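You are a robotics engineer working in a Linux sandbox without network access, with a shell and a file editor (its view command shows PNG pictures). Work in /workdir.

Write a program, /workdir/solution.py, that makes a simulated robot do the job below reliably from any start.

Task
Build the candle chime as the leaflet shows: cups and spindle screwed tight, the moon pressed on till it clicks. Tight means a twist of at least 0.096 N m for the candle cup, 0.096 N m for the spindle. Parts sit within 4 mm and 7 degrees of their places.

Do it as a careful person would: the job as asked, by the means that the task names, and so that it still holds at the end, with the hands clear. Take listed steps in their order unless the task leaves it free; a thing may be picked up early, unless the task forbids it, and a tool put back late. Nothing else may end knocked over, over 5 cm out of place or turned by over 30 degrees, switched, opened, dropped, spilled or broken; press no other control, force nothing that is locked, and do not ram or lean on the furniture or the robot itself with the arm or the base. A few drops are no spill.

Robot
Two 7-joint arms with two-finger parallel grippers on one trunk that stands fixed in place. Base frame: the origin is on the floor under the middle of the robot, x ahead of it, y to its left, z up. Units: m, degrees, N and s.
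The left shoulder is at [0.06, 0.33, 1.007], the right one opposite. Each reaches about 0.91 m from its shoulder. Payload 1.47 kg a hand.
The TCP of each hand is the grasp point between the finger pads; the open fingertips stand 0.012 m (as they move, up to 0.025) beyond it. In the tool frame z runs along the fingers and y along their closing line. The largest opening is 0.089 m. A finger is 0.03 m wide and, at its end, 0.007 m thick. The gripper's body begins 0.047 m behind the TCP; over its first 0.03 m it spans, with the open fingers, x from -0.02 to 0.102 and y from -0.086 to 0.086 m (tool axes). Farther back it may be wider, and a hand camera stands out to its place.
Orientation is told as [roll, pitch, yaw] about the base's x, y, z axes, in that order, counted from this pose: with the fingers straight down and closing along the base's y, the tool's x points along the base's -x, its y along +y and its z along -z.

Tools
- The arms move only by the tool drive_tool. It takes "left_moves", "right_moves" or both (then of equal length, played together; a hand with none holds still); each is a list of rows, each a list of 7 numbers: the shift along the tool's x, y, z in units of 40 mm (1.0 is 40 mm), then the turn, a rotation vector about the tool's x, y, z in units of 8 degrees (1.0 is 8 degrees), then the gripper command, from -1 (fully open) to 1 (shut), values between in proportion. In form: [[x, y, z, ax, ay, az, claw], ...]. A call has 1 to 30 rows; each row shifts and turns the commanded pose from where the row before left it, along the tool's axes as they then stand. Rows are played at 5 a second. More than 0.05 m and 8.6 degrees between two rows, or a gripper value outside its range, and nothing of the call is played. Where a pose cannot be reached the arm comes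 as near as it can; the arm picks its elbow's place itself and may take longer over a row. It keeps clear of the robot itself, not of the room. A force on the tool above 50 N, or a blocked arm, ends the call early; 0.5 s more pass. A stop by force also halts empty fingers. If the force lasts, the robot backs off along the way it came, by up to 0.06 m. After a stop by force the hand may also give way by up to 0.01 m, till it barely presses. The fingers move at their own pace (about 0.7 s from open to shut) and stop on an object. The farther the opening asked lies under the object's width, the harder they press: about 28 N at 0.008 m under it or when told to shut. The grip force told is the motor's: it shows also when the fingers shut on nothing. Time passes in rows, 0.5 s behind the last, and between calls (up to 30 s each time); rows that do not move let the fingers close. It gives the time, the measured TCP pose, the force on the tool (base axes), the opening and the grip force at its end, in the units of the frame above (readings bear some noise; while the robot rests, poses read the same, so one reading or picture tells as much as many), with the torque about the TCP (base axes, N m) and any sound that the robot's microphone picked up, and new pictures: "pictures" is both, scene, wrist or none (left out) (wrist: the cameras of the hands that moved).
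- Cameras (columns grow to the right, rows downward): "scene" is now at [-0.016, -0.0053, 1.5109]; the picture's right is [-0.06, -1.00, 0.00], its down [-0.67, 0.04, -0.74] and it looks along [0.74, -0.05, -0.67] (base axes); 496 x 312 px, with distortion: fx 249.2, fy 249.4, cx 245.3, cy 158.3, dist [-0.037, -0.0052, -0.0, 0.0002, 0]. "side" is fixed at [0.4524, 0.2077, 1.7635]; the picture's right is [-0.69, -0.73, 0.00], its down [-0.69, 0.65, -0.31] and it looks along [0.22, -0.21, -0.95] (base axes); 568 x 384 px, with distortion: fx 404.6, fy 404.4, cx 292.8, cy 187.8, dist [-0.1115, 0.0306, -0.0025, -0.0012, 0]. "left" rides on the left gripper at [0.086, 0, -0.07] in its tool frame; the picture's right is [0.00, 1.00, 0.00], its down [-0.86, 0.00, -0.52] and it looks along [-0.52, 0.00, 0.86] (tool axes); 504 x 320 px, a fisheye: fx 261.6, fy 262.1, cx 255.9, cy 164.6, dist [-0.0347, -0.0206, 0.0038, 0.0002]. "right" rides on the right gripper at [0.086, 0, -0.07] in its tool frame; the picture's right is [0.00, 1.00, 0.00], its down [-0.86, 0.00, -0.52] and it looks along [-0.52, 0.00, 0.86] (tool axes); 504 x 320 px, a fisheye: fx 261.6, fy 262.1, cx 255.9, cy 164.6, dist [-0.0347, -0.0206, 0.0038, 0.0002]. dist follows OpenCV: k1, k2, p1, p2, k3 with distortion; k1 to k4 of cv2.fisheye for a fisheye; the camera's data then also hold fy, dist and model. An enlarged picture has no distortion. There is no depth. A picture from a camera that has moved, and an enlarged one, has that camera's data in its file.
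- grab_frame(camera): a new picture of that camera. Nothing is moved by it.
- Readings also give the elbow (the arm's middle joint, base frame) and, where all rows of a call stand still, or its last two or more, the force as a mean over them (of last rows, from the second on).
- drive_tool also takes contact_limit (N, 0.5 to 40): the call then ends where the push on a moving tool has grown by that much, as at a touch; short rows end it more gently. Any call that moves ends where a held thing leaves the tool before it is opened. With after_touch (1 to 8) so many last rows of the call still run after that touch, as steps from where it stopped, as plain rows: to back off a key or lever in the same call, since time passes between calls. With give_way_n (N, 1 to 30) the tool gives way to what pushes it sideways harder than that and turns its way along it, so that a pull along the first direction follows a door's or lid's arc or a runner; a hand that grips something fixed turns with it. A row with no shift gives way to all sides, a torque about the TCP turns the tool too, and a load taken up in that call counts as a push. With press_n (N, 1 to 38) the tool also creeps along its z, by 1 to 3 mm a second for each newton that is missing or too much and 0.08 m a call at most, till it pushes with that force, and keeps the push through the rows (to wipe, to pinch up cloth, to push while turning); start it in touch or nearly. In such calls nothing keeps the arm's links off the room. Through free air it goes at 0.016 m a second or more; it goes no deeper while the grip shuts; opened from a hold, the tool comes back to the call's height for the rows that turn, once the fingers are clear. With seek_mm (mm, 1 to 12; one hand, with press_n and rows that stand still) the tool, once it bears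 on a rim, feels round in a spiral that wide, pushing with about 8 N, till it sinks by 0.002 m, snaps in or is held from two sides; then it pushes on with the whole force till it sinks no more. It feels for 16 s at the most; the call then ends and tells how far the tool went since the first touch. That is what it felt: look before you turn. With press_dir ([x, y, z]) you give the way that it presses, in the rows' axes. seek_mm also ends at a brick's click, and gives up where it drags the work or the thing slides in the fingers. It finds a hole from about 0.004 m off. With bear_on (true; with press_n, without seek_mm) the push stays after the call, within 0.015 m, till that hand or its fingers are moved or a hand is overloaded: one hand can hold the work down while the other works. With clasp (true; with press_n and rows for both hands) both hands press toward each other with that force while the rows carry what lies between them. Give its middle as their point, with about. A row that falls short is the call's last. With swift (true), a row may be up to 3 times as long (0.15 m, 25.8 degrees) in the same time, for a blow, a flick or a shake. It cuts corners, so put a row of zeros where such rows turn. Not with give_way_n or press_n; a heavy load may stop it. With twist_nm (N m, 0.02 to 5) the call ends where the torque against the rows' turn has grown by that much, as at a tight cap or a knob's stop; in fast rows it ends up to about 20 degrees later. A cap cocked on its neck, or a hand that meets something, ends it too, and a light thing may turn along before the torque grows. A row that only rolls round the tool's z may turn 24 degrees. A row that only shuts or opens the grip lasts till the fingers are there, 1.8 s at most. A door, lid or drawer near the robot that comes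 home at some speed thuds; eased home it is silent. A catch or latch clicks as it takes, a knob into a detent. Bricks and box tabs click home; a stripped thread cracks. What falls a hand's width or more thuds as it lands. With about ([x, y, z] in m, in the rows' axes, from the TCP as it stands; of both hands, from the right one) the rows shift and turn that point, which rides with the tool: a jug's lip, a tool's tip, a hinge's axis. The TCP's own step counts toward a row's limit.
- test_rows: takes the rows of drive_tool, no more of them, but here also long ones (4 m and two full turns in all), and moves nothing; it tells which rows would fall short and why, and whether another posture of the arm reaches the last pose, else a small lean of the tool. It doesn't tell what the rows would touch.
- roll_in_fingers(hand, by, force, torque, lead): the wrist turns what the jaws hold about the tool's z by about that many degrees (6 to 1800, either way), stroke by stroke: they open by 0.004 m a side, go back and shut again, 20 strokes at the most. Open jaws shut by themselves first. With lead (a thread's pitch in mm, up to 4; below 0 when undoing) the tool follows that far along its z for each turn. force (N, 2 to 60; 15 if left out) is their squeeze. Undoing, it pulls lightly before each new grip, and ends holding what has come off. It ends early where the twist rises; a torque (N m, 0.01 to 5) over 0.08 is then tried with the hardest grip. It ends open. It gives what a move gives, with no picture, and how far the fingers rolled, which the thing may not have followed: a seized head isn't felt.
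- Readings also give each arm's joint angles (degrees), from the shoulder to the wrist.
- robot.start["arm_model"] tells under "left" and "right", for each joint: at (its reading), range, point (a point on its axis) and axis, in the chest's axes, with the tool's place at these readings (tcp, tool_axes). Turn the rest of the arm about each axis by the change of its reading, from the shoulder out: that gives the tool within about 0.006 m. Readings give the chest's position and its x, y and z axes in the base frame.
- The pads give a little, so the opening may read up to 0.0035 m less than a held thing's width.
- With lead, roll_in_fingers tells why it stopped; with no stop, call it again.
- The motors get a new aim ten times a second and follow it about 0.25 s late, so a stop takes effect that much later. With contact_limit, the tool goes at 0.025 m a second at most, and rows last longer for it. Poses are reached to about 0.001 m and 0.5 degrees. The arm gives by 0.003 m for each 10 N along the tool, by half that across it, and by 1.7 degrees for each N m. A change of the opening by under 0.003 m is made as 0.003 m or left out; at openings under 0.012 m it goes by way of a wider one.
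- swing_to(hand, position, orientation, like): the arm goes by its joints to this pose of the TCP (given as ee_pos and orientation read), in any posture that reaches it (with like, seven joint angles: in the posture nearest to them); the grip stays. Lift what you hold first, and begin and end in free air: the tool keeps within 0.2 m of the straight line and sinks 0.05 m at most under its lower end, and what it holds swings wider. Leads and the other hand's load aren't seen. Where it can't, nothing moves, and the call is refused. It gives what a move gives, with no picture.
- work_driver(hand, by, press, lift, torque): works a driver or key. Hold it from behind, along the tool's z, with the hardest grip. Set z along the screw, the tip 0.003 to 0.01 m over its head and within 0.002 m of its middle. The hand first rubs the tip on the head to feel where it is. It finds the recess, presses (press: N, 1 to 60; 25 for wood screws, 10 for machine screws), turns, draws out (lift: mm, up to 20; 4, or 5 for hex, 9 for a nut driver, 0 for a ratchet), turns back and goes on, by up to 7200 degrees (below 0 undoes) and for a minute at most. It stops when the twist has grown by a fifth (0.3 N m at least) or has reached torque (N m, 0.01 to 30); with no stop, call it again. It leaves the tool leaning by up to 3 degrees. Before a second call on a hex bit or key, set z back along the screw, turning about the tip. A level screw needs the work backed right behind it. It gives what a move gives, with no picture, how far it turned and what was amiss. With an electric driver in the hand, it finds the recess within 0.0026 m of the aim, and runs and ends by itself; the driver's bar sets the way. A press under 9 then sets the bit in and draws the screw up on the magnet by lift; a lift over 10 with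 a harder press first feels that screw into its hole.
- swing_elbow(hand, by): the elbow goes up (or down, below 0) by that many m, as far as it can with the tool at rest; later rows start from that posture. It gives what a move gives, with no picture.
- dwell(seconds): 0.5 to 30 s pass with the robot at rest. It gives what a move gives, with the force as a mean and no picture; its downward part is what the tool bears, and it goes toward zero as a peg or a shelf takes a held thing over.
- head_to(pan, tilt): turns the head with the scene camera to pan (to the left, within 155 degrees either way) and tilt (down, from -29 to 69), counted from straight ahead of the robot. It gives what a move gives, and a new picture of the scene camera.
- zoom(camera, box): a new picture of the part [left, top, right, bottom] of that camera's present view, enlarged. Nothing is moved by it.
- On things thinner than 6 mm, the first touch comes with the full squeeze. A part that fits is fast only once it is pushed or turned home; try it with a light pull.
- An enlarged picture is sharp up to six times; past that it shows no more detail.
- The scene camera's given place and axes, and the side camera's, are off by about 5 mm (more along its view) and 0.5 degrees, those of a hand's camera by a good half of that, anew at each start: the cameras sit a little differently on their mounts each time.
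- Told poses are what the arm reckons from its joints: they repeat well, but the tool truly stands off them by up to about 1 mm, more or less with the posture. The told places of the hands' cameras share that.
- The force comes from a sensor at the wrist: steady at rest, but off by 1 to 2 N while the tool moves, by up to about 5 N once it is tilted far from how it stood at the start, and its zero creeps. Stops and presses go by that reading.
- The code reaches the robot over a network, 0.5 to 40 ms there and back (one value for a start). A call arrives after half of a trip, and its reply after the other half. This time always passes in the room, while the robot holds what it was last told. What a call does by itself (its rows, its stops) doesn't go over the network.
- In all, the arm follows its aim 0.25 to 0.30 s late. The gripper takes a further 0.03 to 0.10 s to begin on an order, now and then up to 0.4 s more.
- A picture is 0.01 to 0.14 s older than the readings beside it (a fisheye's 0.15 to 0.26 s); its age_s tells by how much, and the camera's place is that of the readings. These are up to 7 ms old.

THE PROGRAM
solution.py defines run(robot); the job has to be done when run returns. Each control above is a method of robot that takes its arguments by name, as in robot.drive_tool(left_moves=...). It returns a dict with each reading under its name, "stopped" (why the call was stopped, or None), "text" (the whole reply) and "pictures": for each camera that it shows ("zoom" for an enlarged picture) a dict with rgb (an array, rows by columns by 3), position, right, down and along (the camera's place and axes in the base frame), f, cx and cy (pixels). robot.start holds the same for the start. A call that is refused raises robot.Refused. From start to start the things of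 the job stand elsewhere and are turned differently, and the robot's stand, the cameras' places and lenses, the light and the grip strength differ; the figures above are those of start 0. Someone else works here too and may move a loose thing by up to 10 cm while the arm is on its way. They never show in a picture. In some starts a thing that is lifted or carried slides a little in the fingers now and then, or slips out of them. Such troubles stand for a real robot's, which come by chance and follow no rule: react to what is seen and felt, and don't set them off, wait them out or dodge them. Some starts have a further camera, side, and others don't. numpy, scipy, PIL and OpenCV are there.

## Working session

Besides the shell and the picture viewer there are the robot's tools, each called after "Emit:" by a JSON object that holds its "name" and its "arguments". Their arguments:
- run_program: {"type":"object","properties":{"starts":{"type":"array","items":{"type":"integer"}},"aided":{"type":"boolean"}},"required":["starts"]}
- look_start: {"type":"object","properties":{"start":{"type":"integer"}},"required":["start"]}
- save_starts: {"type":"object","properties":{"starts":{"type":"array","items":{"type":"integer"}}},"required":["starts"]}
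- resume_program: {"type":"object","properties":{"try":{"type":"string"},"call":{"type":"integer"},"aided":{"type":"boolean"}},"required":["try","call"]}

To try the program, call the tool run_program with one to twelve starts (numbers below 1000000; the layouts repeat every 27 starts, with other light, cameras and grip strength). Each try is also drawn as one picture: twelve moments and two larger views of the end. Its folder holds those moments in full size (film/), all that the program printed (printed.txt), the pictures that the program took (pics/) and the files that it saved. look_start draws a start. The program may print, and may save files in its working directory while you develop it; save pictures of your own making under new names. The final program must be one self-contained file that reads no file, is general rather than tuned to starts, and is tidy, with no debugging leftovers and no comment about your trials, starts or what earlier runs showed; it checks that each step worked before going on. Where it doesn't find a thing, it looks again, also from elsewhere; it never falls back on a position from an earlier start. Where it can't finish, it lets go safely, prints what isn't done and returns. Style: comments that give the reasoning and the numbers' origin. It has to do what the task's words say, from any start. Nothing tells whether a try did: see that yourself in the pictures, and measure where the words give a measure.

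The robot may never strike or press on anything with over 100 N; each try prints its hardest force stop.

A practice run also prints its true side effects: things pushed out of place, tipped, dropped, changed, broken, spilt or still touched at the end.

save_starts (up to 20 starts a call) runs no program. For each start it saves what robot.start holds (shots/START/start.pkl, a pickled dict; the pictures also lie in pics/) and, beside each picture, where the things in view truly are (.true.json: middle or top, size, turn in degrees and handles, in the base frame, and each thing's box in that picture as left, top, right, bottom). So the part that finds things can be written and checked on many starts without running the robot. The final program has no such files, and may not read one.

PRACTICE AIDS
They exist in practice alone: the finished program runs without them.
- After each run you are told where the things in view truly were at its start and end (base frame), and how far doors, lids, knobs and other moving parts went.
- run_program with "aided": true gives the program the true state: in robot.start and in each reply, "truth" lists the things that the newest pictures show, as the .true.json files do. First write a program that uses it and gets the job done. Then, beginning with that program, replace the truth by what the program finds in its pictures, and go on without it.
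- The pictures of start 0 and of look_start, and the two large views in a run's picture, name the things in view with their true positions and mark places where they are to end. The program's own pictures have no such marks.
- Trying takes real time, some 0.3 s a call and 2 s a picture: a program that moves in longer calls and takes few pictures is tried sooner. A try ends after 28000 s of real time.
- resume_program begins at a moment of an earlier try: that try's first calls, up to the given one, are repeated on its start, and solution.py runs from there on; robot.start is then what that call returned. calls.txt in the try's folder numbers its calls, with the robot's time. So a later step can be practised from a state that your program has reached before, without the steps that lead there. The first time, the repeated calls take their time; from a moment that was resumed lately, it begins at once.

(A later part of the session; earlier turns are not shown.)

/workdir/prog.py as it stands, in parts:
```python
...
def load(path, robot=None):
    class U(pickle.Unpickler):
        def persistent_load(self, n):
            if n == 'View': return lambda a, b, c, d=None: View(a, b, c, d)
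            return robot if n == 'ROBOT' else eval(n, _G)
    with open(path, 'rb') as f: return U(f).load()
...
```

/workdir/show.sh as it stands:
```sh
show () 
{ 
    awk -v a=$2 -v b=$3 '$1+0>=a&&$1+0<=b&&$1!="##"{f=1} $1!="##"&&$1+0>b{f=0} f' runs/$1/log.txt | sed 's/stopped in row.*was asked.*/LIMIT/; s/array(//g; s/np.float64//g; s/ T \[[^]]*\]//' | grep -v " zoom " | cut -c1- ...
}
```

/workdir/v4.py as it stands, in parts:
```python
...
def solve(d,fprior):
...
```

```bash
cd /workdir; . ./show.sh; show 027_start27 688 704 260; echo; show 027_start32 322 338 260; python3 - <<'E'
import pickle
s=pickle.load(open('shots/0/start.pkl','rb'))
print(s['arm_model'])
E
```

```text
## measure   {'base': (0.78, 625), 'cup': (0.63, 862)} base [692.11 -42.2  748.28] -0.2 obs [[ 0.9, -0.7, -1.1])]
## check candle 0.74 evidence 157 [-0.16  0.15 -0.63] [-0.87 -0.67 -0.  ]
## ======== fit candle t 1412.3 wall 1896
## plan candle right w 12.3 cost 1.9 lean 76 head [68. 89.] centre [ 0.   0.  64.6] op 27
691 t 1426.0 l 13  p [0.5874, 0.3957, 1.0457] F [0.3, -0.4, -0.5] w 0.0213 j [2, 10, -11, 92, 2, 78, -8]  
692 t 1426.9 r 1  p [0.745, -0.1347, 0.8466] F [-0.92, 0.03, 0.27] w 0.0268 j [-18, 57, 35, 74, 25, 50, -12]  
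693 t 1433.1 r 21  p [0.6119, 0.2223, 0.8358] F [-0.41, 0.73, 0.58] w 0.0268 j [-4, 94, 78, 90, 1, -18, -91]  
694 swing_elbow {'hand': 'right', 'by': 0.16808914075341497} 1435.6 [21, 74, 18, 69, -60, -39, 21] [0.6121, 0.2223, 0.8361] 
695 t 1436.8 r 3  p [0.612, 0.2223, 0.8359] F [-1.07, 0.25, 0.42] w 0.0268 j [21, 74, 18, 69, -60, -39, 21]  
## refind candle 0.77 [637.05 290.35 799.26] tilt 1.0 yaw 0
697 t 1437.6 r 1  p [0.6125, 0.2306, 0.8299] F [-0.8, 0.4, -0.2] w 0.0268 j [22, 77, 19, 65, -60, -39, 21]  
698 t 1441.6 r 12 {'contact_limit': 5} p [0.6311, 0.2721, 0.8204] F [-0.7, 0.0, 0.0] w 0.0268 j [10, 100, 72, 63, -52, -10, -37]  the right forearm leant on something, up to 15 N
699 t 1443.0 r 1  p [0.6295, 0.2735, 0.8215] F [-1.58, 0.07, 0.64] w 0.012 j [10, 100, 72, 63, -52, -10, -38]  the right forearm leant on something, up to 15 N
700 t 1444.8 r 6  p [0.6304, 0.2729, 0.8503] F [-0.6, 0.3, 0.2] w 0.012 j [9, 94, 67, 66, -49, -12, -33]  the right forearm leant on something, up to 9 N
701 t 1448.8 l 13  p [0.7717, 0.0108, 0.9321] F [0.6, 0.1, 0.6] w 0.0213 j [9, 48, 10, 73, 70, 42, 7]  
702 t 1456.1 r 22  p [0.7357, -0.1032, 0.8788] F [-0.39, 0.75, 0.3] w 0.012 j [-36, 101, 93, 68, -28, 58, -82]  the right forearm leant on something, up to 20 N
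703 swing_elbow {'hand': 'right', 'by': 0.15722820352466937} 1458.2 [-10, 61, 18, 66, 65, 72, -122] [0.7342, -0.1029, 0.8729] 
704 t 1459.4 r 3  p [0.7342, -0.1026, 0.8729] F [-0.89, 0.44, 0.65] w 0.012 j [-10, 61, 19, 66, 64, 72, -122]  
## no way right 60 None

322 t 716.6 l 8 {'contact_limit': 3} p [0.6804, -0.0305, 0.8588] F [0.3, 0.3, -2.3] w 0.0148 j [21, 46, 13, 74, -11, 46, -1] LIMIT
323 t 717.8 l 3  p [0.6804, -0.0307, 0.8591] F [0.42, 0.31, -2.27] w 0.0148 j [21, 46, 13, 74, -11, 46, -1]  
## stall 19.5 [0.01 0.08 0.09]
324 t 718.9 l 3 {'contact_limit': 3} p [0.6803, -0.0314, 0.8565] F [0.5, 0.1, -2.4] w 0.0148 j [21, 46, 13, 73, -11, 48, -1]  
325 t 720.5 l 5 {'contact_limit': 3} p [0.6802, -0.0311, 0.8439] F [0.7, 0.2, -2.5] w 0.0148 j [21, 47, 13, 74, -11, 46, -1]  
326 t 722.2 l 6 {'contact_limit': 3} p [0.6806, -0.0311, 0.8397] F [0.1, 0.7, 0.2] w 0.0148 j [21, 48, 13, 74, -11, 46, -1]  
## seated -0.1 0.0
327 t 724.9 l 10  p [0.6689, -0.0231, 0.8917] F [0.37, 0.27, -0.25] w 0.0293 j [20, 41, 14, 76, -10, 49, -1]  
## measure   {'base': (0.79, 985), 'cup': (0.7, 764)} base [690.97 -38.99 748.07] -0.6 obs [[ 1.1, -0.4,  0.3])]
## check column 0.77 evidence 230 [-0.02  0.44  0.  ] [ 0.13  0.18 -0.37]
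## ======== fit bell bar t 724.9 wall 1013
331 t 735.6 r 30  p [0.7166, -0.1983, 0.9323] F [1.0, 0.9, 0.0] w 0.0365 j [1, 44, 19, 60, -14, 76, 20]  
332 t 738.7 r 13  p [0.805, -0.1293, 0.8147] F [1.17, 1.64, 0.07] w 0.0365 j [-28, 75, 58, 77, -20, 20, -59]  the right forearm leant on something, up to 5 N
333 swing_elbow {'hand': 'right', 'by': 0.07274060550554062} 740.6 [-6, 58, 23, 74, 51, 28, -100] [0.8049, -0.1293, 0.8132] 
334 t 741.7 r 3  p [0.8047, -0.1291, 0.8129] F [0.98, 1.32, -0.02] w 0.0365 j [-6, 58, 23, 74, 51, 27, -100]  
## recognise bell bar 0.44 [-0.01 -0.01  1.  ] [-0.01 -0.01  1.  ]
## refind bell bar 0.84 [837.59 -39.07 773.54] tilt 0.8 yaw 90
## plan bell bar right w 10 cost 3.1 lean 36 head [-5. -6.] centre [-52.    0.   16.4] op 20
336 t 768.6 l 13  p [0.5925, 0.395, 1.0496] F [0.4, -0.2, -1.0] w 0.0293 j [-7, 12, 0, 89, 0, 80, -7]  
337 t 769.6 r 1  p [0.8048, -0.1289, 0.813] F [0.99, 1.55, 0.04] w 0.0196 j [-6, 58, 23, 74, 51, 27, -100]  
338 t 773.5 r 16  p [0.8027, -0.0882, 0.8384] F [1.3, 1.4, -0.56] w 0.0196 j [44, 58, -34, 74, 21, 23, 20]  
{'left': {'at': [35.85, -26.43, -16.22, 125.62, -7.27, 79.91, -157.43], 'range': [[-175.0, 175.0], [-116.0, 118.0], [-175.0, 175.0], [-3.0, 181.0], [-175.0, 175.0], [-95.0, 178.0], [-175.0, 175.0]], 'point': [[0.06, 0.33, 0.0], [0.06, 0.33, 0.0], [-0.0457, 0.4064, 0.2624], [-0.0005, 0.3918, 0.2848], [0.3271, 0.2666, 0.3009], [0.3271, 0.2666, 0.3009], [0.3975, 0.2375, 0.204]], 'axis': [[0.0, 0.0, -1.0], [0.5857, 0.8105, 0.0], [0.3608, -0.2607, -0.8955], [0.3596, 0.9248, -0.1244], [-0.9097, 0.3771, 0.1741], [0.383, 0.9238, 0.0002], [-0.0011, 0.0003, 1.0]], 'slides': [False, False, False, False, False, False, False], 'tcp': [0.3976, 0.2374, 0.0542], 'tool_axes': [[-1.0, -0.0009, -0.0011], [-0.0009, 1.0, -0.0003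], [0.0011, -0.0003, -1.0]]}, 'right': {'at': [42.83, -8.18, -13.57, 112.83, -2.0, 75.15, -150.1], 'range': [[-175.0, 175.0], [-116.0, 118.0], [-175.0, 175.0], [-3.0, 181.0], [-175.0, 175.0], [-95.0, 178.0], [-175.0, 175.0]], 'point': [[0.06, -0.33, 0.0], [0.06, -0.33, 0.0], [0.0294, -0.3584, 0.29], [0.0748, -0.333, 0.2973], [0.3804, -0.1604, 0.2843], [0.3804, -0.1604, 0.2843], [0.4462, -0.1226, 0.1873]], 'axis': [[0.0, 0.0, 1.0], [-0.6798, 0.7334, 0.0], [-0.1044, -0.0968, 0.9898], [-0.4905, 0.8708, 0.0334], [0.8379, 0.4818, -0.2565], [-0.4986, 0.8668, -0.0004], [0.0, -0.0004, -1.0]], 'slides': [False, False, False, False, False, False, False], 'tcp': [0.4463, -0.1226, 0.0375], 'tool_axes': [[-1.0, -0.0001, 0.0], [-0.0001, 1.0, -0.0004], [0.0, -0.0004, -1.0]]}}
```

```bash
cd /workdir; cat src/a_geometry.py | sed -n 1,231p; cat src/b_kit.py
```

```text
"""Builds the candle chime of the leaflet with two arms.

The program knows the kit's shapes but no places. It finds every part by
matching its outline to the cameras' pictures, searches a grip that is free
both where the part lies and where it goes, and measures part and seat together
with both hand cameras just before each joint is made. Joints are made under a
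force limit and checked afterwards.

Lengths are in m (shapes in mm), angles in degrees unless said otherwise. Poses
are 4 x 4 matrices in the robot's base frame; most functions take stacks of them.
"""
import itertools
from dataclasses import dataclass
from functools import cached_property, partial

import cv2
import numpy as np
from scipy.sparse.csgraph import dijkstra
from scipy.spatial import KDTree
from scipy.spatial.transform import Rotation

MM = 0.001
DEG = np.pi / 180
UP = np.array([0.0, 0.0, 1.0])
FORBIDDEN = 10      # a cost from here up marks what must not be done
RANDOM = np.random.default_rng(0)


class Trouble(Exception):
    """A step did not work; the message says what was seen or felt."""


# ------------------------------------------------------------------ geometry

def pose(position=(0, 0, 0), rotation=np.eye(3)):
    position = np.asarray(position, float)
    T = np.zeros(np.broadcast_shapes(position.shape[:-1], rotation.shape[:-2]) + (4, 4))
    T[..., :3, :3], T[..., :3, 3], T[..., 3, 3] = rotation, position, 1
    return T


def vector(x=0, y=0, z=0):
    return np.stack(np.broadcast_arrays(x, y, z), -1).astype(float)


def spin(rotvec):
    """Rotation matrices of rotation vectors (radians)."""
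    return Rotation.from_rotvec(rotvec.reshape(-1, 3)).as_matrix().reshape(rotvec.shape + (3,))


def turn(x=0, y=0, z=0):
    """The pose that turns about the fixed x, y and z axes, in that order."""
    return pose(rotation=spin(vector(z=z) * DEG) @ spin(vector(y=y) * DEG) @ spin(vector(x=x) * DEG))


def move(x=0, y=0, z=0):
    return pose(vector(x, y, z))


def shift(x):
    """The pose of a correction: a translation and a rotation vector."""
    return pose(x[..., :3], spin(x[..., 3:]))


def inverse(T):
    R = np.swapaxes(T[..., :3, :3], -1, -2)
    return pose(-(R @ T[..., :3, 3:])[..., 0], R)


def apply(T, points):
    return points @ np.swapaxes(T[..., :3, :3], -1, -2) + T[..., None, :3, 3]


def dot(a, b):
    return (a * b).sum(-1)


def length(v):
    return np.sqrt(dot(v, v))


def unit(v):
    return v / (length(v)[..., None] + 1e-12)


def angle(a, b):
    return np.arccos(np.clip(dot(unit(a), unit(b)), -1, 1)) / DEG


def angle_about(axis, a, b):
    """The signed angle from a to b, both at right angles to the axis."""
    return np.arctan2(dot(np.cross(a, b), axis), dot(a, b)) / DEG


def bearing(v):
    return np.arctan2(v[..., 1], v[..., 0]) / DEG


def wrap(degrees, period=360):
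    return (degrees + period / 2) % period - period / 2


def rotvec(T):
    return Rotation.from_matrix(T[..., :3, :3]).as_rotvec()


def apart(A, B):
    """Distance and angle between poses."""
    cosine = ((A[..., :3, :3] * B[..., :3, :3]).sum((-1, -2)) - 1) / 2
    return length(A[..., :3, 3] - B[..., :3, 3]), np.arccos(np.clip(cosine, -1, 1)) / DEG


def line(A, B, step, degrees=8.0):
    """Evenly spaced poses from just after A to B."""
    distance, twist = apart(A, B)
    count = max(1, int(np.ceil(max(distance / step, twist / degrees) - 1e-6)))
    t = np.arange(1, count + 1)[:, None] / count
    return pose(A[:3, 3] + t * (B[:3, 3] - A[:3, 3]), A[:3, :3] @ spin(t * rotvec(inverse(A) @ B)))


def thinned(points, cell):
    """One of the points in each cube; the cubes' size may differ from point to point."""
    cell = np.broadcast_to(cell, len(points))
    index = np.floor(points / cell[:, None]).astype(np.int64) @ [1, 1 << 14, 1 << 28]
    return points[np.unique(index + ((cell * 1e4).astype(np.int64) << 44), return_index=True)[1]]


def grid(*axes):
    return np.stack(np.meshgrid(*axes, indexing="ij"), -1).reshape(-1, len(axes))


def around(middle, half):
    """The middles of the faces of a box."""
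    return middle + np.vstack([np.eye(3), -np.eye(3)]) * half


def search(cost, low, high, first=1500, batch=250, rounds=8, keep=25, seeds=()):
    """Minimises cost(rows of parameters, bar) in a box by a small evolution strategy.

    The costs here have many valleys and hard walls, so it starts from random
    samples and then varies the best, at step sizes from coarse to fine. A cost
    need not be worked out exactly once it is known to lie above the bar.
    Gives the best parameters and their cost.
    """
    low, high = np.array(low, float), np.array(high, float)
    best = np.vstack([RANDOM.uniform(low, high, (first, len(low))), *seeds])
    costs = cost(best, np.inf)
    for _ in range(rounds):
        order = np.argsort(costs)[:keep]
        best, costs = best[order], costs[order]
        size = 10 ** RANDOM.uniform(-2.3, -0.5, (batch, 1)) * (RANDOM.random((batch, len(low))) < 0.6)
        parents = best[(RANDOM.random(batch) ** 2 * len(best)).astype(int)]
        trial = np.clip(parents + size * (high - low) * RANDOM.normal(size=size.shape), low, high)
        best, costs = np.vstack([best, trial]), np.r_[costs, cost(trial, costs[-1])]
    return best[costs.argmin()], costs.min()


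# -------------------------------------------------------------------- shapes
# A solid is a "loft": a stack of closed rings with equally many corners, in mm.

def lathe(profile, at=(0, 0), sides=36):
    """A round solid from its (radius, height) profile."""
    a = np.arange(sides) * 2 * np.pi / sides
    return np.array([vector(at[0] + r * np.cos(a), at[1] + r * np.sin(a), z) for r, z in profile])


def prism(profile, at=(0, 0)):
    """A solid with rectangular rings from its (half length, half width, height) profile."""
    corners = np.array([(1, 1), (-1, 1), (-1, -1), (1, -1)])
    return np.array([vector(*(at + corners * (x, y)).T, z) for x, y, z in profile])


def square(profile):
    return prism([(half, half, z) for half, z in profile])


def box(x, y, bottom, top, at=(0, 0)):
    return prism([(0, 0, bottom), (x, y, bottom), (x, y, top), (0, 0, top)], at)


def plate(outline, thickness, middle):
    """A flat solid in the x-z plane whose whole outline is seen from its middle."""
    x, z = np.transpose(outline)
    return np.array([vector(middle[0] + k * (x - middle[0]), side * thickness / 2, middle[1] + k * (z - middle[1]))
                     for k, side in ((0, -1), (1, -1), (1, 1), (0, 1))])


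def turned(loft, **angles):
    return loft @ turn(**angles)[:3, :3].T


class Mesh:
    """Solids as triangles (for hiding), edges (for outlines) and a skin of points (for clearance)."""

    def __init__(self, *lofts):
        self.lofts = lofts
        triangles, edges, skin = [], [], []
        for loft in lofts:
            rings = loft * MM
            ahead = np.roll(rings, -1, 1)
            a, b, c, d = rings[:-1], ahead[:-1], ahead[1:], rings[1:]
            normal = np.cross(c - a, d - b)
            if dot(normal, a + b + c + d - 4 * rings.mean((0, 1))).sum() < 0:
                normal, b, d = -normal, d, b
            normal = unit(normal)
            triangles += [np.stack(corners, 2).reshape(-1, 3, 3) for corners in ((a, b, c), (a, c, d))]
            edges.append(np.stack([rings[1:-1], ahead[1:-1], normal[:-1], normal[1:]], 2).reshape(-1, 4, 3))
            edges.append(np.stack([rings[:-1], rings[1:], np.roll(normal, 1, 1), normal], 2).reshape(-1, 4, 3))
            for p, q, r, s in np.stack([a, b, c, d], 2).reshape(-1, 4, 3):
                u, v = (np.linspace(0, 1, 2 + int(max(length(e), length(f)) / (1.5 * MM)))[:, None]
                        for e, f in ((q - p, r - s), (s - p, r - q)))
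                skin.append(((1 - v[:, None]) * (p + u * (q - p)) + v[:, None] * (s + u * (r - s))).reshape(-1, 3))
        triangles = np.concatenate(triangles)
        self.triangles = triangles[length(np.cross(*np.diff(triangles, axis=1).swapaxes(0, 1))) > 1e-12]
        self.skin = thinned(np.concatenate(skin), 2 * MM)
        self.middle = (self.skin.min(0) + self.skin.max(0)) / 2
        self.radius = length(self.skin - self.middle).max()

        # Every edge between two differently facing faces is cut into pieces of 1 mm at most.
        start, end, left, right = np.concatenate(edges).swapaxes(0, 1)
        pieces = np.ceil(length(end - start) / MM - 1e-6).astype(int) * (dot(left, right) < 0.9999)
        i = np.repeat(np.arange(len(pieces)), pieces)
        self.along = (end - start)[i] / pieces[i, None]
        self.points = start[i] + self.along * (np.arange(len(i)) - (np.cumsum(pieces) - pieces)[i] + 0.5)[:, None]
        self.left, self.right = left[i], right[i]
        self.sharp = dot(self.left, self.right) < np.cos(30 * DEG)

    def edges_from(self, eye):
        """The pieces that show as lines from the eye: the silhouette and sharp edges in front."""
        left, right = dot(self.left, eye - self.points) > 0, dot(self.right, eye - self.points) > 0
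        return np.flatnonzero((left != right) | (self.sharp & left))


# ------------------------------------------------------------------- the kit
# Sizes are in mm, measured on close pictures of the parts. A part's frame has
# its origin in the middle of its underside and z up, as it sits in the chime.

@dataclass(frozen=True)
class Grip:
    """A stretch of a part, along z, that the pads may close on (mm)."""
    low: float
    high: float
    width: float
    flat: bool = False      # two faces across the part's y; else a round stretch
    at: float = 0           # where a round stretch's axis lies along the part's x

    def points(self, mesh):
        """Where the pads can bear, seen along their closing line."""
        if not self.flat:
            return vector(self.at, 0, np.linspace(self.low, self.high, 40)) * MM
        x, y, z = mesh.skin.T / MM
        return mesh.skin[(abs(y - self.width / 2) < 0.3) & (z >= self.low) & (z <= self.high)] * (1, 0, 1)


@dataclass(eq=False)
class Kind:
    name: str
    colour: str
    mesh: Mesh
    period: float = 0       # it looks the same after this turn about z; 0 if round
    grips: tuple = ()       # a thread is tightened by the first
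    depth: float = 0        # mm from first meeting its seat to sitting home
    short: float = 0        # mm of that which a thread or a catch holds back
    play: tuple = ()        # of the joint: mm sideways, degrees of tilt, degrees of spin
    lies: tuple = ((0, 0),)  # its ways to rest on a table: (spin, tilt) pairs
    holder: Mesh = None     # what it first stands on or in, in the part's frame
    raised: float = 0       # mm that this holder keeps it over the mat
    sunk: float = 0         # mm that it must rise to be out of this holder

    @property
    def spins_freely(self):
        return bool(self.play) and self.play[2] > 5


def base_mesh():
    rounded = [(82 + 2 * np.cos(a), 6 + 2 * np.sin(a)) for a in np.linspace(0, np.pi / 2, 5)]
    studs = [lathe([(2.6, 8), (2.6, 15), (2, 16), (0, 16)], at, 18) for at in STUDS]
    socket = square([(13, 8), (13, 29), (12, 30), (7.85, 30), (6.35, 28.5), (6.35, 8), (0, 8)])
    return Mesh(lathe([(0, 0), (83, 0), (84, 1), *rounded, (0, 8)], sides=120), socket, *studs)


def column_mesh():
    rings = [corner for z in (30, 36, 101.5, 107.5) for corner in ((7.5, z - 2), (8.2, z), (7.5, z + 2))]
    return Mesh(square([(0, 0), (6, 0), (6, 24), (0, 24)]),
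                lathe([(0, 24), (7.5, 24), *rings, (7.5, 113.6), (11, 116.6), (11, 119.6), (0, 119.6)]),
                square([(5, 119.6), (5, 122.7), (4, 124), (0, 124)]),
                lathe([(2.8, 124), (2.8, 133.8), (2.2, 135), (0, 135)], sides=18))


def bar_mesh():
    posts = [lathe([(5, 4.5), (5, 22), (1.9, 22), (1.9, 31.6), (0.6, 34), (0, 34)], (x, 0), 24) for x in (-52, 52)]
    return Mesh(prism([(5.3, 5.3, 0), (62, 10, 0), (62, 10, 4.5), (5.3, 5.3, 4.5), (5.3, 5.3, 0)]), *posts)


def carrier_mesh():
    eye = lathe([(2.2, 0), (6.5, 0), (6.5, 10), (3.3, 10), (2.2, 8.8), (2.2, 0)], (78, 0), 24)
    spokes = [turned(solid, z=a) for a in EYES for solid in (eye, box(32.5, 4, 0, 2, (39.5, 0)))]
    return Mesh(lathe([(2.65, 0), (8, 0), (8, 16), (2.65, 16), (2.65, 0)]), *spokes)


def striker_mesh():
    a, r = np.arange(10) * 36 * DEG, np.tile([15, 7.3], 5)
    return Mesh(lathe([(0, 0), (1.75, 0), (1.75, 63), (6, 63), (6, 66), (1.75, 66), (1.75, 75), (0, 75)], sides=24),
                plate(np.c_[r * np.sin(a), 80.6 + r * np.cos(a)], 2, (0, 80.6)))


def vane_mesh():
    blade = plate([(7, -2.1), (50, -11.1), (54, -7.9), (54, 7.9), (50, 11.1), (7, 2.1)], 1, (30, 0))
    blades = [turned(turned(blade, x=112) + (0, 0, 5.5), z=a) for a in range(0, 360, 45)]
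    return Mesh(lathe([(2.65, 0), (8, 0), (8, 21), (2.65, 21), (2.65, 0)]), *blades)


def moon_mesh():
    # The crescent is a disc less a smaller one; its opening faces 30 degrees over +x.
    back, hollow = (np.exp(1j * DEG * np.linspace(30 + horn, 390 - horn, 25)) for horn in (42, 60))
    back, hollow = 28j + 14 * back, 28j + 4.8 * np.exp(30j * DEG) + 10.15 * hollow
    crescent = np.stack([vector(rim.real, y, rim.imag)
                         for rim, y in ((back, -1.15), (back, 1.15), (hollow, 1.15), (hollow, -1.15))], 1)
    return Mesh(lathe([(0, 12), (2.5, 12), (2.5, 1), (3.4, 0), (7, 0), (7, 12.1), (2, 15), (0, 15)]), crescent)


STUDS = np.array([(1, 1), (1, -1), (-1, 1), (-1, -1)]) * 60 / np.sqrt(2)
EYES = (90, 210, 330)
PEG = Mesh(lathe([(0, -12), (7, -12), (7, 0), (0, 0)]))

BASE = Kind("base", "brass", base_mesh(), period=90)
CUP = Kind("cup", "brass",
           Mesh(lathe([(0, 9), (2.7, 9), (2.7, 1), (3.7, 0), (9.5, 0), (9.5, 9.5), (14.5, 11.5), (14.5, 13),
                       (10.55, 13), (10.55, 31), (7.9, 31), (6.65, 29.6), (6.65, 13), (0, 13)])),
           grips=(Grip(14, 31, 21), Grip(0, 9.5, 19)), depth=8, short=3, play=(0.2, 0.5, 0),
           lies=((0, 0), (0, 102.5), (0, 180)))
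COLUMN = Kind("column", "brass", column_mesh(), period=90,
              grips=(Grip(40, 98, 15),), depth=22, play=(0.2, 0.8, 1.5), lies=((0, 0), (0, 87.6)),
              holder=Mesh(square([(0, -2), (17, -2), (17, 17), (7, 17), (7, 0), (0, 0)])), raised=2, sunk=17)
BAR = Kind("bell bar", "brass", bar_mesh(), period=180,
           grips=(Grip(0, 4.5, 20, flat=True), Grip(5.5, 22, 10, at=52), Grip(5.5, 22, 10, at=-52)),
           depth=15.4, play=(0.3, 0.5, 2), lies=((0, 0), (0, 90), (0, 163)),
           holder=Mesh(*[box(4, 15, -10, 0, (x, 0)) for x in (-40, 40)]), raised=10)
SPINDLE = Kind("spindle", "brass",
               Mesh(lathe([(0, 12), (2.9, 12), (2.9, 1), (3.9, 0), (12, 0), (12, 15), (4.85, 19), (4.85, 72),
                           (2.43, 72), (2.43, 119.6), (0.8, 122), (0, 122)])),
               grips=(Grip(0, 15, 24), Grip(21, 72, 9.7)), depth=10.9, short=6.5,
               play=(0.2, 0.3, 0), lies=((0, 0), (0, 95.2)))
CANDLE = Kind("candle", "other",
              Mesh(lathe([(0, 0), (6.15, 0), (6.15, 88), (2, 95), (0.5, 95), (0.5, 100), (0, 100)])),
              grips=(Grip(0, 88, 12.3),), depth=18, play=(0.4, 2, 0), lies=((0, 0), (0, 90)), raised=2, sunk=17)
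BELL = Kind("bell", "silver",
            Mesh(lathe([(0, 15), (8, 14.5), (16, 8), (16.5, 0), (17.8, 0), (17.8, 5.85), (17.36, 10.1),
                        (14.6, 13.5), (8.26, 16.4), (2.5, 16.9), (2.5, 15.2), (0, 15.2)])),
            grips=(Grip(0, 9, 35.5),), depth=27.2, play=(0.5, 2, 0), lies=((0, 0), (0, 20), (0, 180)))
CARRIER = Kind("star carrier", "brass", carrier_mesh(), period=120,
               grips=(Grip(2, 16, 16),), depth=50, play=(0.2, 0.8, 10), lies=((0, 0), (0, 180)),
               holder=PEG, raised=12, sunk=16)
STRIKER = Kind("striker", "silver", striker_mesh(), period=180,
               grips=(Grip(70, 96, 2, flat=True), Grip(0, 62, 3.5)), depth=63, play=(0.4, 1.5, 10),
               lies=((0, 86),), raised=4, sunk=63)
VANE = Kind("vane wheel", "brass", vane_mesh(), period=45,
            grips=(Grip(7, 21, 16),), depth=34, play=(0.2, 0.8, 10), lies=((0, 0), (0, 165)),
            holder=PEG, raised=12, sunk=21)
MOON = Kind("moon", "silver", moon_mesh(), period=360,
            grips=(Grip(0, 12, 14), Grip(17, 42, 2.3, flat=True)), depth=9.3, short=1, play=(0.2, 1, 10),
            lies=((15, 95.7), (165, 95.7), (0, 0)))

# Candles and strikers first stand in rows in wooden stands: kind and place along the stand.
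RACK = Kind("candle rack", "wood", Mesh(box(91, 16, 0, 19)), period=180)
BLOCK = Kind("striker block", "wood", Mesh(prism([(0, 0, 0), (72, 12, 0), (72, 12, 66), (71, 11, 67), (0, 0, 67)])),
             period=180)
SLOTS = {BLOCK: (STRIKER, (-60, 0, 60)), RACK: (CANDLE, (-75, -25, 25, 75))}

# How many there are of each; in the order of the search, large before small, since a small part fits into a large one.
COUNTS = {VANE: 1, CARRIER: 1, BAR: 1, COLUMN: 1, SPINDLE: 1, CANDLE: 4, STRIKER: 3, CUP: 4, BELL: 2, MOON: 1}

# The kit lies on a board with a green mat; the tray's origin is in the middle of the mat's top.
MAT_HEIGHT, TRAY_HALF = 9 * MM, np.array([164, 379]) * MM
TRAY = Kind("tray", "mat", Mesh(prism([(164, 379, -9), (164, 379, -1), (158, 373, -1), (158, 373, 0), (156, 371, 0)])))
PLATE = (84 * MM, 8 * MM)   # the base plate's radius and height
```

```bash
cd /workdir; head -c 1500 runs/027_start27/calls.txt; echo; sed -n 690,700p runs/027_start27/calls.txt | cut -c1-600; ls runs/027_start27 | grep -v '^[vmc][0-9]'; for s in 025_start3 025_start4 025_start12 025_start13 027_start27 027_start28 027_start29 027_start32; do grep -c swing_elbow runs/$s/log.txt; done
```

```text
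1 0.9 s drive_tool
2 4.5 s swing_to
3 5.2 s drive_tool
4 8.5 s swing_to
5 9.6 s head_to
6 9.6 s zoom
7 10.1 s zoom
8 14.1 s drive_tool
9 14.1 s zoom
10 14.1 s zoom
11 18.2 s drive_tool
12 18.2 s zoom
13 22.1 s drive_tool
14 22.1 s zoom
15 26.2 s drive_tool
16 29.7 s drive_tool
17 29.7 s zoom
18 29.7 s zoom
19 33.8 s drive_tool
20 33.8 s zoom
21 37.6 s drive_tool
22 39.0 s swing_elbow
23 40.1 s drive_tool
24 40.1 s zoom
25 44.1 s drive_tool
26 45.1 s drive_tool
27 45.1 s zoom
28 45.1 s zoom
29 45.1 s zoom
30 46.9 s drive_tool
31 46.9 s zoom
32 49.6 s drive_tool
33 49.6 s zoom
34 51.9 s drive_tool
35 53.9 s drive_tool
36 54.0 s zoom
37 56.6 s drive_tool
38 56.6 s zoom
39 58.7 s drive_tool
40 91.4 s drive_tool
41 91.4 s zoom
42 94.8 s drive_tool
43 97.6 s drive_tool
44 97.6 s zoom
45 98.5 s drive_tool
46 101.4 s drive_tool
47 102.5 s drive_tool
48 103.7 s drive_tool
49 107.2 s drive_tool
50 111.2 s drive_tool
51 111.2 s zoom
52 111.2 s zoom
53 111.2 s zoom
54 114.0 s drive_tool
55 114.0 s zoom
56 114.0 s zoom
57 114.0 s zoom
58 115.9 s drive_tool
59 118.2 s drive_tool
60 120.9 s drive_tool
61 120.9 s zoom
62 120.9 s zoom
63 121.0 s zoom
64 131.8 s drive_tool
65 133.1 s drive_tool
66 136.9 s drive_tool
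67 136.9 s zoom
68 136.9 s zoom
69 137.9 s drive_tool
70 140.8 s drive_tool
71 141.9 s drive_tool
72 143.1 s drive_tool
73 145.8 s drive_tool
74 149.3 s drive_tool
75 152.8 s drive_tool
76 155.5 s drive_tool
77 158.4 s drive_tool
78 161.2 s drive_tool
79 163.9 s drive_tool
80 166.6
690 1412.4 s zoom
691 1426.0 s drive_tool
692 1426.9 s drive_tool
693 1433.1 s drive_tool
694 1435.6 s swing_elbow
695 1436.8 s drive_tool
696 1436.8 s zoom
697 1437.6 s drive_tool
698 1441.6 s drive_tool
699 1443.0 s drive_tool
700 1444.8 s drive_tool
calls.txt
film
film.png
log.txt
pics
printed.txt
solution.py
11
8
6
12
13
11
9
9
```

```bash
cd /workdir; cat > el.py <<'E'
import re,sys,numpy as np,pickle
from scipy.spatial.transform import Rotation as R
M=pickle.load(open('shots/0/start.pkl','rb'))['arm_model']
CH=np.array([0,0,1.0072])
def fk(h,q):
    m=M[h]; T=np.eye(4); pts=[]; ax=[]
    for a,p,w,x in zip(m['at'],m['point'],m['axis'],q):
        p=np.array(p); w=np.array(w)/np.linalg.norm(w)
        pts.append(T[:3,:3]@p+T[:3,3]); ax.append(T[:3,:3]@w)
        A=np.eye(4); A[:3,:3]=R.from_rotvec(w*np.radians(x-a)).as_matrix(); A[:3,3]=p-A[:3,:3]@p
        T=T@A
    E=np.eye(4); E[:3,:3]=R.from_matrix(np.array(m['tool_axes']).T).as_matrix(); E[:3,3]=m['tcp']
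    E=T@E; pts=np.array(pts); ax=np.array(ax)
    J=np.r_[np.cross(ax,E[:3,3]-pts).T,ax.T]
    E[:3,3]+=CH
    return E,J,pts+CH
def swivel(h,q):
    _,_,p=fk(h,q); s,e,w=p[1],p[3],p[5]
    o=(w-s)/np.linalg.norm(w-s); up=np.array([0,0,1.])-o*o[2]; up/=np.linalg.norm(up)
    v=e-s-o*((e-s)@o)
    return np.degrees(np.arctan2(np.cross(up,v)@o,up@v))
def calls(run):
    out=[]
    for l in open(f'runs/{run}/log.txt'):
        m=re.match(r'(\d+) t (\S+) ([lr]) (\d+) (.*?) p \[(.*?)\].* j \[(.*?)\](.*)',l)
        if m: out.append((int(m[1]),'left' if m[3]=='l' else 'right',int(m[4]),m[5],np.array(eval(m[7]),float),m[8])); continue
        m=re.match(r"(\d+) (swing_\w+) \{'hand': '(\w+)'.*\} \S+ \[(.*?)\]",l)
        if m: out.append((int(m[1]),m[3],0,m[2],np.array(eval(m[4]),float),''))
    return out
RUNS='025_start3 025_start4 025_start12 025_start13 027_start27 027_start28 027_start29 027_start32'.split()
if __name__=='__main__':
  for run in RUNS:
    last={}
    for n,h,rows,opt,q,txt in calls(run):
        s=swivel(h,q)
        if h in last and rows and abs(s)>45:
            print(run,n,h[0],rows,opt[:18],last[h].astype(int),q.astype(int),'sw %.0f -> %.0f'%(swivel(h,last[h]),s),'elb z %.2f'%fk(h,q)[2][3][2])
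        last[h]=q
E
python3 el.py | wc -l; python3 el.py | head -70
```

```text
47
025_start3 210 l 21 {'twist_nm': 0.09} [ 18  53  26  71 -36  63 102] [ -9  67  60  70 -46  66 -63] sw -21 -> -53 elb z 1.10
025_start3 212 l 21 {'twist_nm': 0.09} [ 18  53  25  71 -36  63 102] [ -9  67  60  70 -46  66 -64] sw -20 -> -53 elb z 1.10
025_start3 214 l 21 {'twist_nm': 0.09} [ 18  53  25  71 -36  63 102] [ -9  67  60  70 -46  67 -64] sw -20 -> -53 elb z 1.10
025_start3 216 l 21 {'twist_nm': 0.09} [ 18  53  25  71 -36  62 102] [ -9  67  60  70 -46  67 -64] sw -20 -> -53 elb z 1.10
025_start3 218 l 21 {'twist_nm': 0.09} [ 18  53  25  71 -36  63 102] [ -9  67  60  70 -45  67 -64] sw -20 -> -53 elb z 1.10
025_start3 220 l 21 {'twist_nm': 0.09} [ 18  53  25  71 -36  62 101] [ -9  67  59  70 -45  66 -63] sw -20 -> -52 elb z 1.10
025_start3 460 l 9  [-44  46  57 108   4  38 -88] [-24  72  62  76  10  37 -91] sw -37 -> -57 elb z 1.07
025_start3 811 l 22  [   9   40  -13   76   79   89 -113] [ 96  80 -94 105 -23  -7 102] sw 8 -> 84 elb z 1.06
025_start4 337 r 23  [ 49  49  10  96 -99  78 129] [-27  73  61  80 -12  20  -8] sw 8 -> 57 elb z 1.07
025_start4 508 l 30  [ 45  36 -18 107 -57  74 138] [-23  71  60  75  18  39 -97] sw 10 -> -55 elb z 1.08
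025_start4 509 l 1  [-23  71  60  75  18  39 -97] [-23  71  60  75  18  39 -97] sw -55 -> -55 elb z 1.08
025_start4 713 r 18  [ 52  30 -51  82  42  58 -41] [ 69  66 -82  98  36  63  66] sw -25 -> -66 elb z 1.12
025_start12 326 l 14  [ 33  38  -3  80 -14  49  51] [-18  72  56  78  18  11 -31] sw 2 -> -52 elb z 1.07
025_start12 465 l 30  [ 31  47 -10  87 -50  93 138] [-36  82  74  76  -4  44 -83] sw 7 -> -73 elb z 1.03
025_start12 466 l 4  [-36  82  74  76  -4  44 -83] [-35  84  75  77  -5  43 -88] sw -73 -> -75 elb z 1.02
025_start12 486 l 29  [ -15   58   24   73   60   64 -122] [ 80  58 -56 122 -62  40 150] sw -20 -> 46 elb z 1.14
025_start13 330 r 18  [ 25  52 -33  74  68  54 -34] [ 71  86 -65  85  50   5  35] sw -26 -> -69 elb z 1.01
025_start13 369 r 28  [  5  32  -2 109 -62  41 119] [-46  50  69 100 -19  35 -49] sw -1 -> 47 elb z 1.18
025_start13 480 r 27  [ 43  55   1  87 -95  79 142] [-24  98  77  92 -40  13 -62] sw 1 -> 87 elb z 0.95
025_start13 509 l 16  [14 49  4 68 35 38 -4] [108  93 -74  94 -11  13 111] sw -3 -> 82 elb z 0.98
025_start13 809 r 8  [ 22  40 -30  96  27  47 -18] [ 59  65 -64 109  25  18  38] sw -19 -> -55 elb z 1.11
025_start13 907 l 18  [11 34 17 77 57 50 -6] [ 90  67 -80  83 -55  12 121] sw -10 -> 67 elb z 1.11
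027_start27 365 r 29  [ 23  26 -31 104  38  52 -90] [ 55  61 -56  81  12  69 101] sw -13 -> -47 elb z 1.12
027_start27 672 l 30  [ 35  41  -9  95 -51  84 138] [-28  80  72  78  -8  35 -82] sw 6 -> -70 elb z 1.04
027_start27 673 l 3  [-28  80  72  78  -8  35 -82] [-28  80  72  78  -8  35 -82] sw -70 -> -70 elb z 1.04
027_start27 693 r 21  [-18  57  35  74  25  50 -12] [ -4  94  78  90   1 -18 -91] sw 29 -> 85 elb z 0.98
027_start27 698 r 12 {'contact_limit':  [ 22  77  19  65 -60 -39  21] [ 10 100  72  63 -52 -10 -37] sw 19 -> 80 elb z 0.94
027_start27 699 r 1  [ 10 100  72  63 -52 -10 -37] [ 10 100  72  63 -52 -10 -38] sw 80 -> 80 elb z 0.94
027_start27 700 r 6  [ 10 100  72  63 -52 -10 -38] [  9  94  67  66 -49 -12 -33] sw 80 -> 73 elb z 0.97
027_start27 702 r 22  [  9  94  67  66 -49 -12 -33] [-36 101  93  68 -28  58 -82] sw 73 -> 99 elb z 0.95
027_start27 713 r 30  [ -11   64   20   65   66   73 -125] [ 88  71 -70 104  -6  38  96] sw 18 -> -63 elb z 1.09
027_start27 714 r 4  [ 88  71 -70 104  -6  38  96] [ 86  86 -72  93  -8  48 106] sw -63 -> -75 elb z 1.01
027_start27 751 r 29  [ 52  40 -24 106 -76  49 136] [-34  72  63  80  11  42 -95] sw -15 -> 58 elb z 1.08
027_start27 1128 l 21  [ 45  32 -36  72  63  63  96] [ 95  81 -93 106 -12 -11  92] sw 20 -> 84 elb z 1.06
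027_start27 1154 l 15  [117  26 -59 125 -80  45 137] [111 -42 -89  88 -42  92  21] sw 22 -> -52 elb z 1.23
027_start28 496 l 30  [ 47  49 -24  88 -42  87 134] [-36  74  66  81  12  42 -98] sw 18 -> -62 elb z 1.07
027_start28 497 l 6  [-36  74  66  81  12  42 -98] [-27  76  66  78  13  36 -97] sw -62 -> -63 elb z 1.06
027_start28 720 r 18  [ 56  29 -53  86  43  54 -42] [ 67  67 -83  95  37  67  68] sw -25 -> -68 elb z 1.12
027_start28 923 r 11  [ -8  40  30  75   1  48 -12] [-34  61  64  83   9  36 -81] sw 19 -> 52 elb z 1.13
027_start28 1018 l 21  [ 10  26   0  94  72  51 -89] [ 94  58 -82  96 -90  12 149] sw 0 -> 60 elb z 1.16
027_start29 339 l 13  [  4  43  33  76 -26  57   9] [-18  68  55  78  13  19   1] sw -22 -> -50 elb z 1.09
027_start29 470 l 6  [ -31   55   47   80   18   48 -102] [ -26   67   54   76   25   45 -102] sw -37 -> -48 elb z 1.09
027_start29 492 l 29  [  -9   53   17   77   61   61 -120] [ 71  85 -66  86  -9  59 111] sw -13 -> 69 elb z 1.01
027_start32 332 r 13  [  1  44  19  60 -14  76  20] [-28  75  58  77 -20  20 -59] sw 14 -> 56 elb z 1.06
027_start32 476 l 30  [ 12  22  14 125 -84  64 141] [-25  77  68  74  -5  39 -82] sw -5 -> -65 elb z 1.05
027_start32 508 r 30  [ 20  21   6  98 -22  53  91] [ -31   70   55   75   32   53 -112] sw 2 -> 50 elb z 1.08
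027_start32 509 r 1  [ -31   70   55   75   32   53 -112] [ -31   70   55   75   32   53 -112] sw 50 -> 50 elb z 1.08
```

```bash
cd /workdir; cat > el2.py <<'E'
from el import *
def sim(h,q0,E1,N=40,W=np.ones(7)):
    q=q0.copy(); E0=fk(h,q)[0]; rv=R.from_matrix(E0[:3,:3].T@E1[:3,:3]).as_rotvec()
    for t in np.r_[np.linspace(0,1,N)[1:],1,1]:
        E,J,_=fk(h,q)
        p=E0[:3,3]+t*(E1[:3,3]-E0[:3,3]); Rr=E0[:3,:3]@R.from_rotvec(t*rv).as_matrix()
        e=np.r_[p-E[:3,3],R.from_matrix(Rr@E[:3,:3].T).as_rotvec()]
        q=q+np.degrees(W*(J.T@np.linalg.solve((J*W)@J.T+1e-6*np.eye(6),e)))
    return q
if __name__=='__main__':
  out=[]
  for run in RUNS[4:6]:
    last={}
    for n,h,rows,opt,q,txt in calls(run):
        if h in last and rows and abs(q-last[h]).max()>8:
            E0,E1=fk(h,last[h])[0],fk(h,q)[0]
            d=np.linalg.norm(E0[:3,3]-E1[:3,3]); a=np.degrees(R.from_matrix(E0[:3,:3].T@E1[:3,:3]).magnitude())
            if opt or rows<=max(d/.04,a/8)+4.2:
                p=sim(h,last[h],E1,12+int(a/6))
                out.append((run,n,h[0],rows,opt[:12],last[h].astype(int),q.astype(int),swivel(h,last[h]),swivel(h,q),swivel(h,p)))
        last[h]=q
  r=np.array([o[-2]-o[-1] for o in out]); print(len(r),np.percentile(abs(r),[50,75,90,95,99]),'drift',np.percentile([abs(o[-3]-o[-2]) for o in out],[50,75,90,95,99]))
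  for o in sorted(out,key=lambda o:-abs(o[-2]-o[-1]))[:40]: print(*o[:-3],'%.0f -> %.0f pred %.0f'%o[-3:])
E
time python3 el2.py
```

```text
594 [0.33212634 0.66091547 1.03364093 1.23970053 1.95766029] drift [ 4.94655124 28.44730476 32.63747574 35.36975025 36.95133602]
027_start27 1154 l 15  [117  26 -59 125 -80  45 137] [111 -42 -89  88 -42  92  21] 22 -> -52 pred -62
027_start27 698 r 12 {'contact_li [ 22  77  19  65 -60 -39  21] [ 10 100  72  63 -52 -10 -37] 19 -> 80 pred 89
027_start28 51 l 25  [-7 11  0 90  1 79 -8] [  8  17   7 127 107  36 101] 0 -> -2 pred 5
027_start28 978 l 12  [ 14  11 -24  91   5  78 -11] [  48   24    6  110 -100   68  126] 5 -> -2 pred -5
027_start28 18 r 13  [-8 11  1 90  0 79 -7] [ 32  34  16  68 -38  97 121] 0 -> 10 pred 7
027_start28 329 r 22  [ 12  49 -14  70  52  76  40] [  -2   56   17   74   65   29 -124] -11 -> 14 pred 16
027_start28 898 l 16  [  9  12 -19  90   4  79 -10] [   5   41    6   73   78   61 -110] 5 -> -4 pred -6
027_start27 21 r 16  [  7  27  36  91 -26  48  29] [-25  40  61  82 -25  80 -90] 16 -> 37 pred 35
027_start28 671 r 11  [  18   19  -13  126  117   57 -131] [ 18  49 -28  74  47  60 -88] -4 -> -21 pred -23
027_start28 804 l 16  [ 11  12 -21  90   4  79 -10] [  1  39  -1  73  74  86 -88] 5 -> 1 pred -1
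027_start28 8 l 15  [  5  11 -13  90   2  79  -9] [ 45  32  10  69 -34  93 125] 3 -> -6 pred -4
027_start27 827 l 15  [ 47  40 -12  78  -2  50  36] [ 21  12 -32  91   7  79 -12] 8 -> 7 pred 6
027_start28 80 l 12  [  4  61  31  64 -12  43 -43] [ 35  57 -10  64 -13  43  55] -27 -> 8 pred 10
027_start27 701 l 13  [  2  10 -11  92   2  78  -8] [ 9 48 10 73 70 42  7] 2 -> -7 pred -9
027_start28 460 r 15 {'twist_nm': [ 26  36 -12  74  33  62 -74] [ 65  47 -53  74  17  58  50] -7 -> -37 pred -36
027_start27 868 l 9  [ 41   6 -36  89   1  68   4] [ 53  23 -32  70   1  73  25] 5 -> 14 pred 13
027_start28 430 r 15 {'twist_nm': [ 33  38 -23  72  40  65 -77] [ 67  50 -59  73  24  61  47] -15 -> -43 pred -44
027_start28 96 l 12  [  5  61  30  64 -12  42 -42] [ 36  58 -11  65 -12  42  55] -26 -> 9 pred 11
027_start28 917 l 14  [ 11  12 -20  90   4  79 -10] [ 11  42   7  75  42  37 -70] 5 -> -5 pred -6
027_start27 16 r 14  [-10  11   3  90  -1  79  -7] [ 28  31  16  76 -38  91 122] 1 -> 9 pred 7
027_start27 97 l 10 {'twist_nm': [ 31  56  -3  66 -16  43  50] [  4  61  32  66 -19  43 -33] 3 -> -28 pred -26
027_start28 400 l 20  [ 23  13 -35  90   8  79 -12] [ 21  42 -31  70  70  85 127] 9 -> 21 pred 20
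027_start27 605 r 5 {'twist_nm': [ -12   50   33   74   35   60 -102] [ -14   35   38  102   60   24 -105] 25 -> 21 pred 22
027_start27 32 l 10  [-24   1  25  95   0  65   1] [ -5  17  40  79 -20  70  37] -1 -> -13 pred -12
027_start27 449 r 5 {'twist_nm': [ 9 45  0 74 58 70 69] [ 18  29  -1 100  79  38  71] -0 -> -1 pred 1
027_start27 734 r 12  [ 18  12 -28  90   6  79 -11] [ 15  46 -10  73  46  57   3] -7 -> -7 pred -9
027_start27 480 r 5  [ 12  29   5 100  76  35  72] [ 8 45  2 74 57 69 70] 2 -> 1 pred 3
027_start28 165 r 14  [ 36  55 -19  68   0  47  59] [  2  56  23  70  -3  46 -54] -15 -> 19 pred 20
027_start28 1013 l 13  [ 11  12 -20  90   4  79 -10] [ 10  26   0  94  72  51 -89] 5 -> 0 pred -1
027_start28 456 r 15 {'twist_nm': [ 27  36 -13  74  33  62 -75] [ 65  47 -53  74  18  58  49] -8 -> -37 pred -36
027_start28 433 r 15  [ 67  51 -59  73  24  61  46] [ 31  37 -19  72  37  64 -76] -44 -> -12 pred -13
027_start28 651 r 11  [ 12  12 -21  90   4  79 -10] [  18   19  -13  126  117   57 -131] -5 -> -4 pred -3
027_start28 455 r 15  [ 65  48 -54  74  19  59  49] [ 27  36 -13  74  33  62 -75] -39 -> -8 pred -9
027_start27 84 l 10  [  3  61  33  66 -19  42 -33] [ 29  56   0  66 -20  42  52] -28 -> 0 pred 1
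027_start28 972 r 19  [  1  46  -2  74 -16  47 -53] [ 23  57 -32  67   4  52  66] -1 -> -26 pred -25
027_start27 150 r 14  [ 32  53 -12  70  -4  49  58] [ -1  56  26  70 -11  48 -50] -10 -> 21 pred 20
027_start27 829 r 10  [ 20  10 -11 139  74  48 -37] [ 34  30 -20 102  24  69  31] -2 -> -10 pred -9
027_start27 462 r 5  [ 15  29   2 100  78  37  71] [10 45 -1 74 59 70 68] 1 -> -1 pred 0
027_start28 388 r 10  [  7  11 -16  90   3  79 -10] [ 21  25 -12 104   3  54   8] -4 -> -5 pred -4
027_start28 216 l 21  [  5  54  32  72 -19  58 -74] [38 50 -8 73 -4 56 86] -25 -> 6 pred 7
real	0m4.320s
user	0m4.487s
sys	0m0.020s
```

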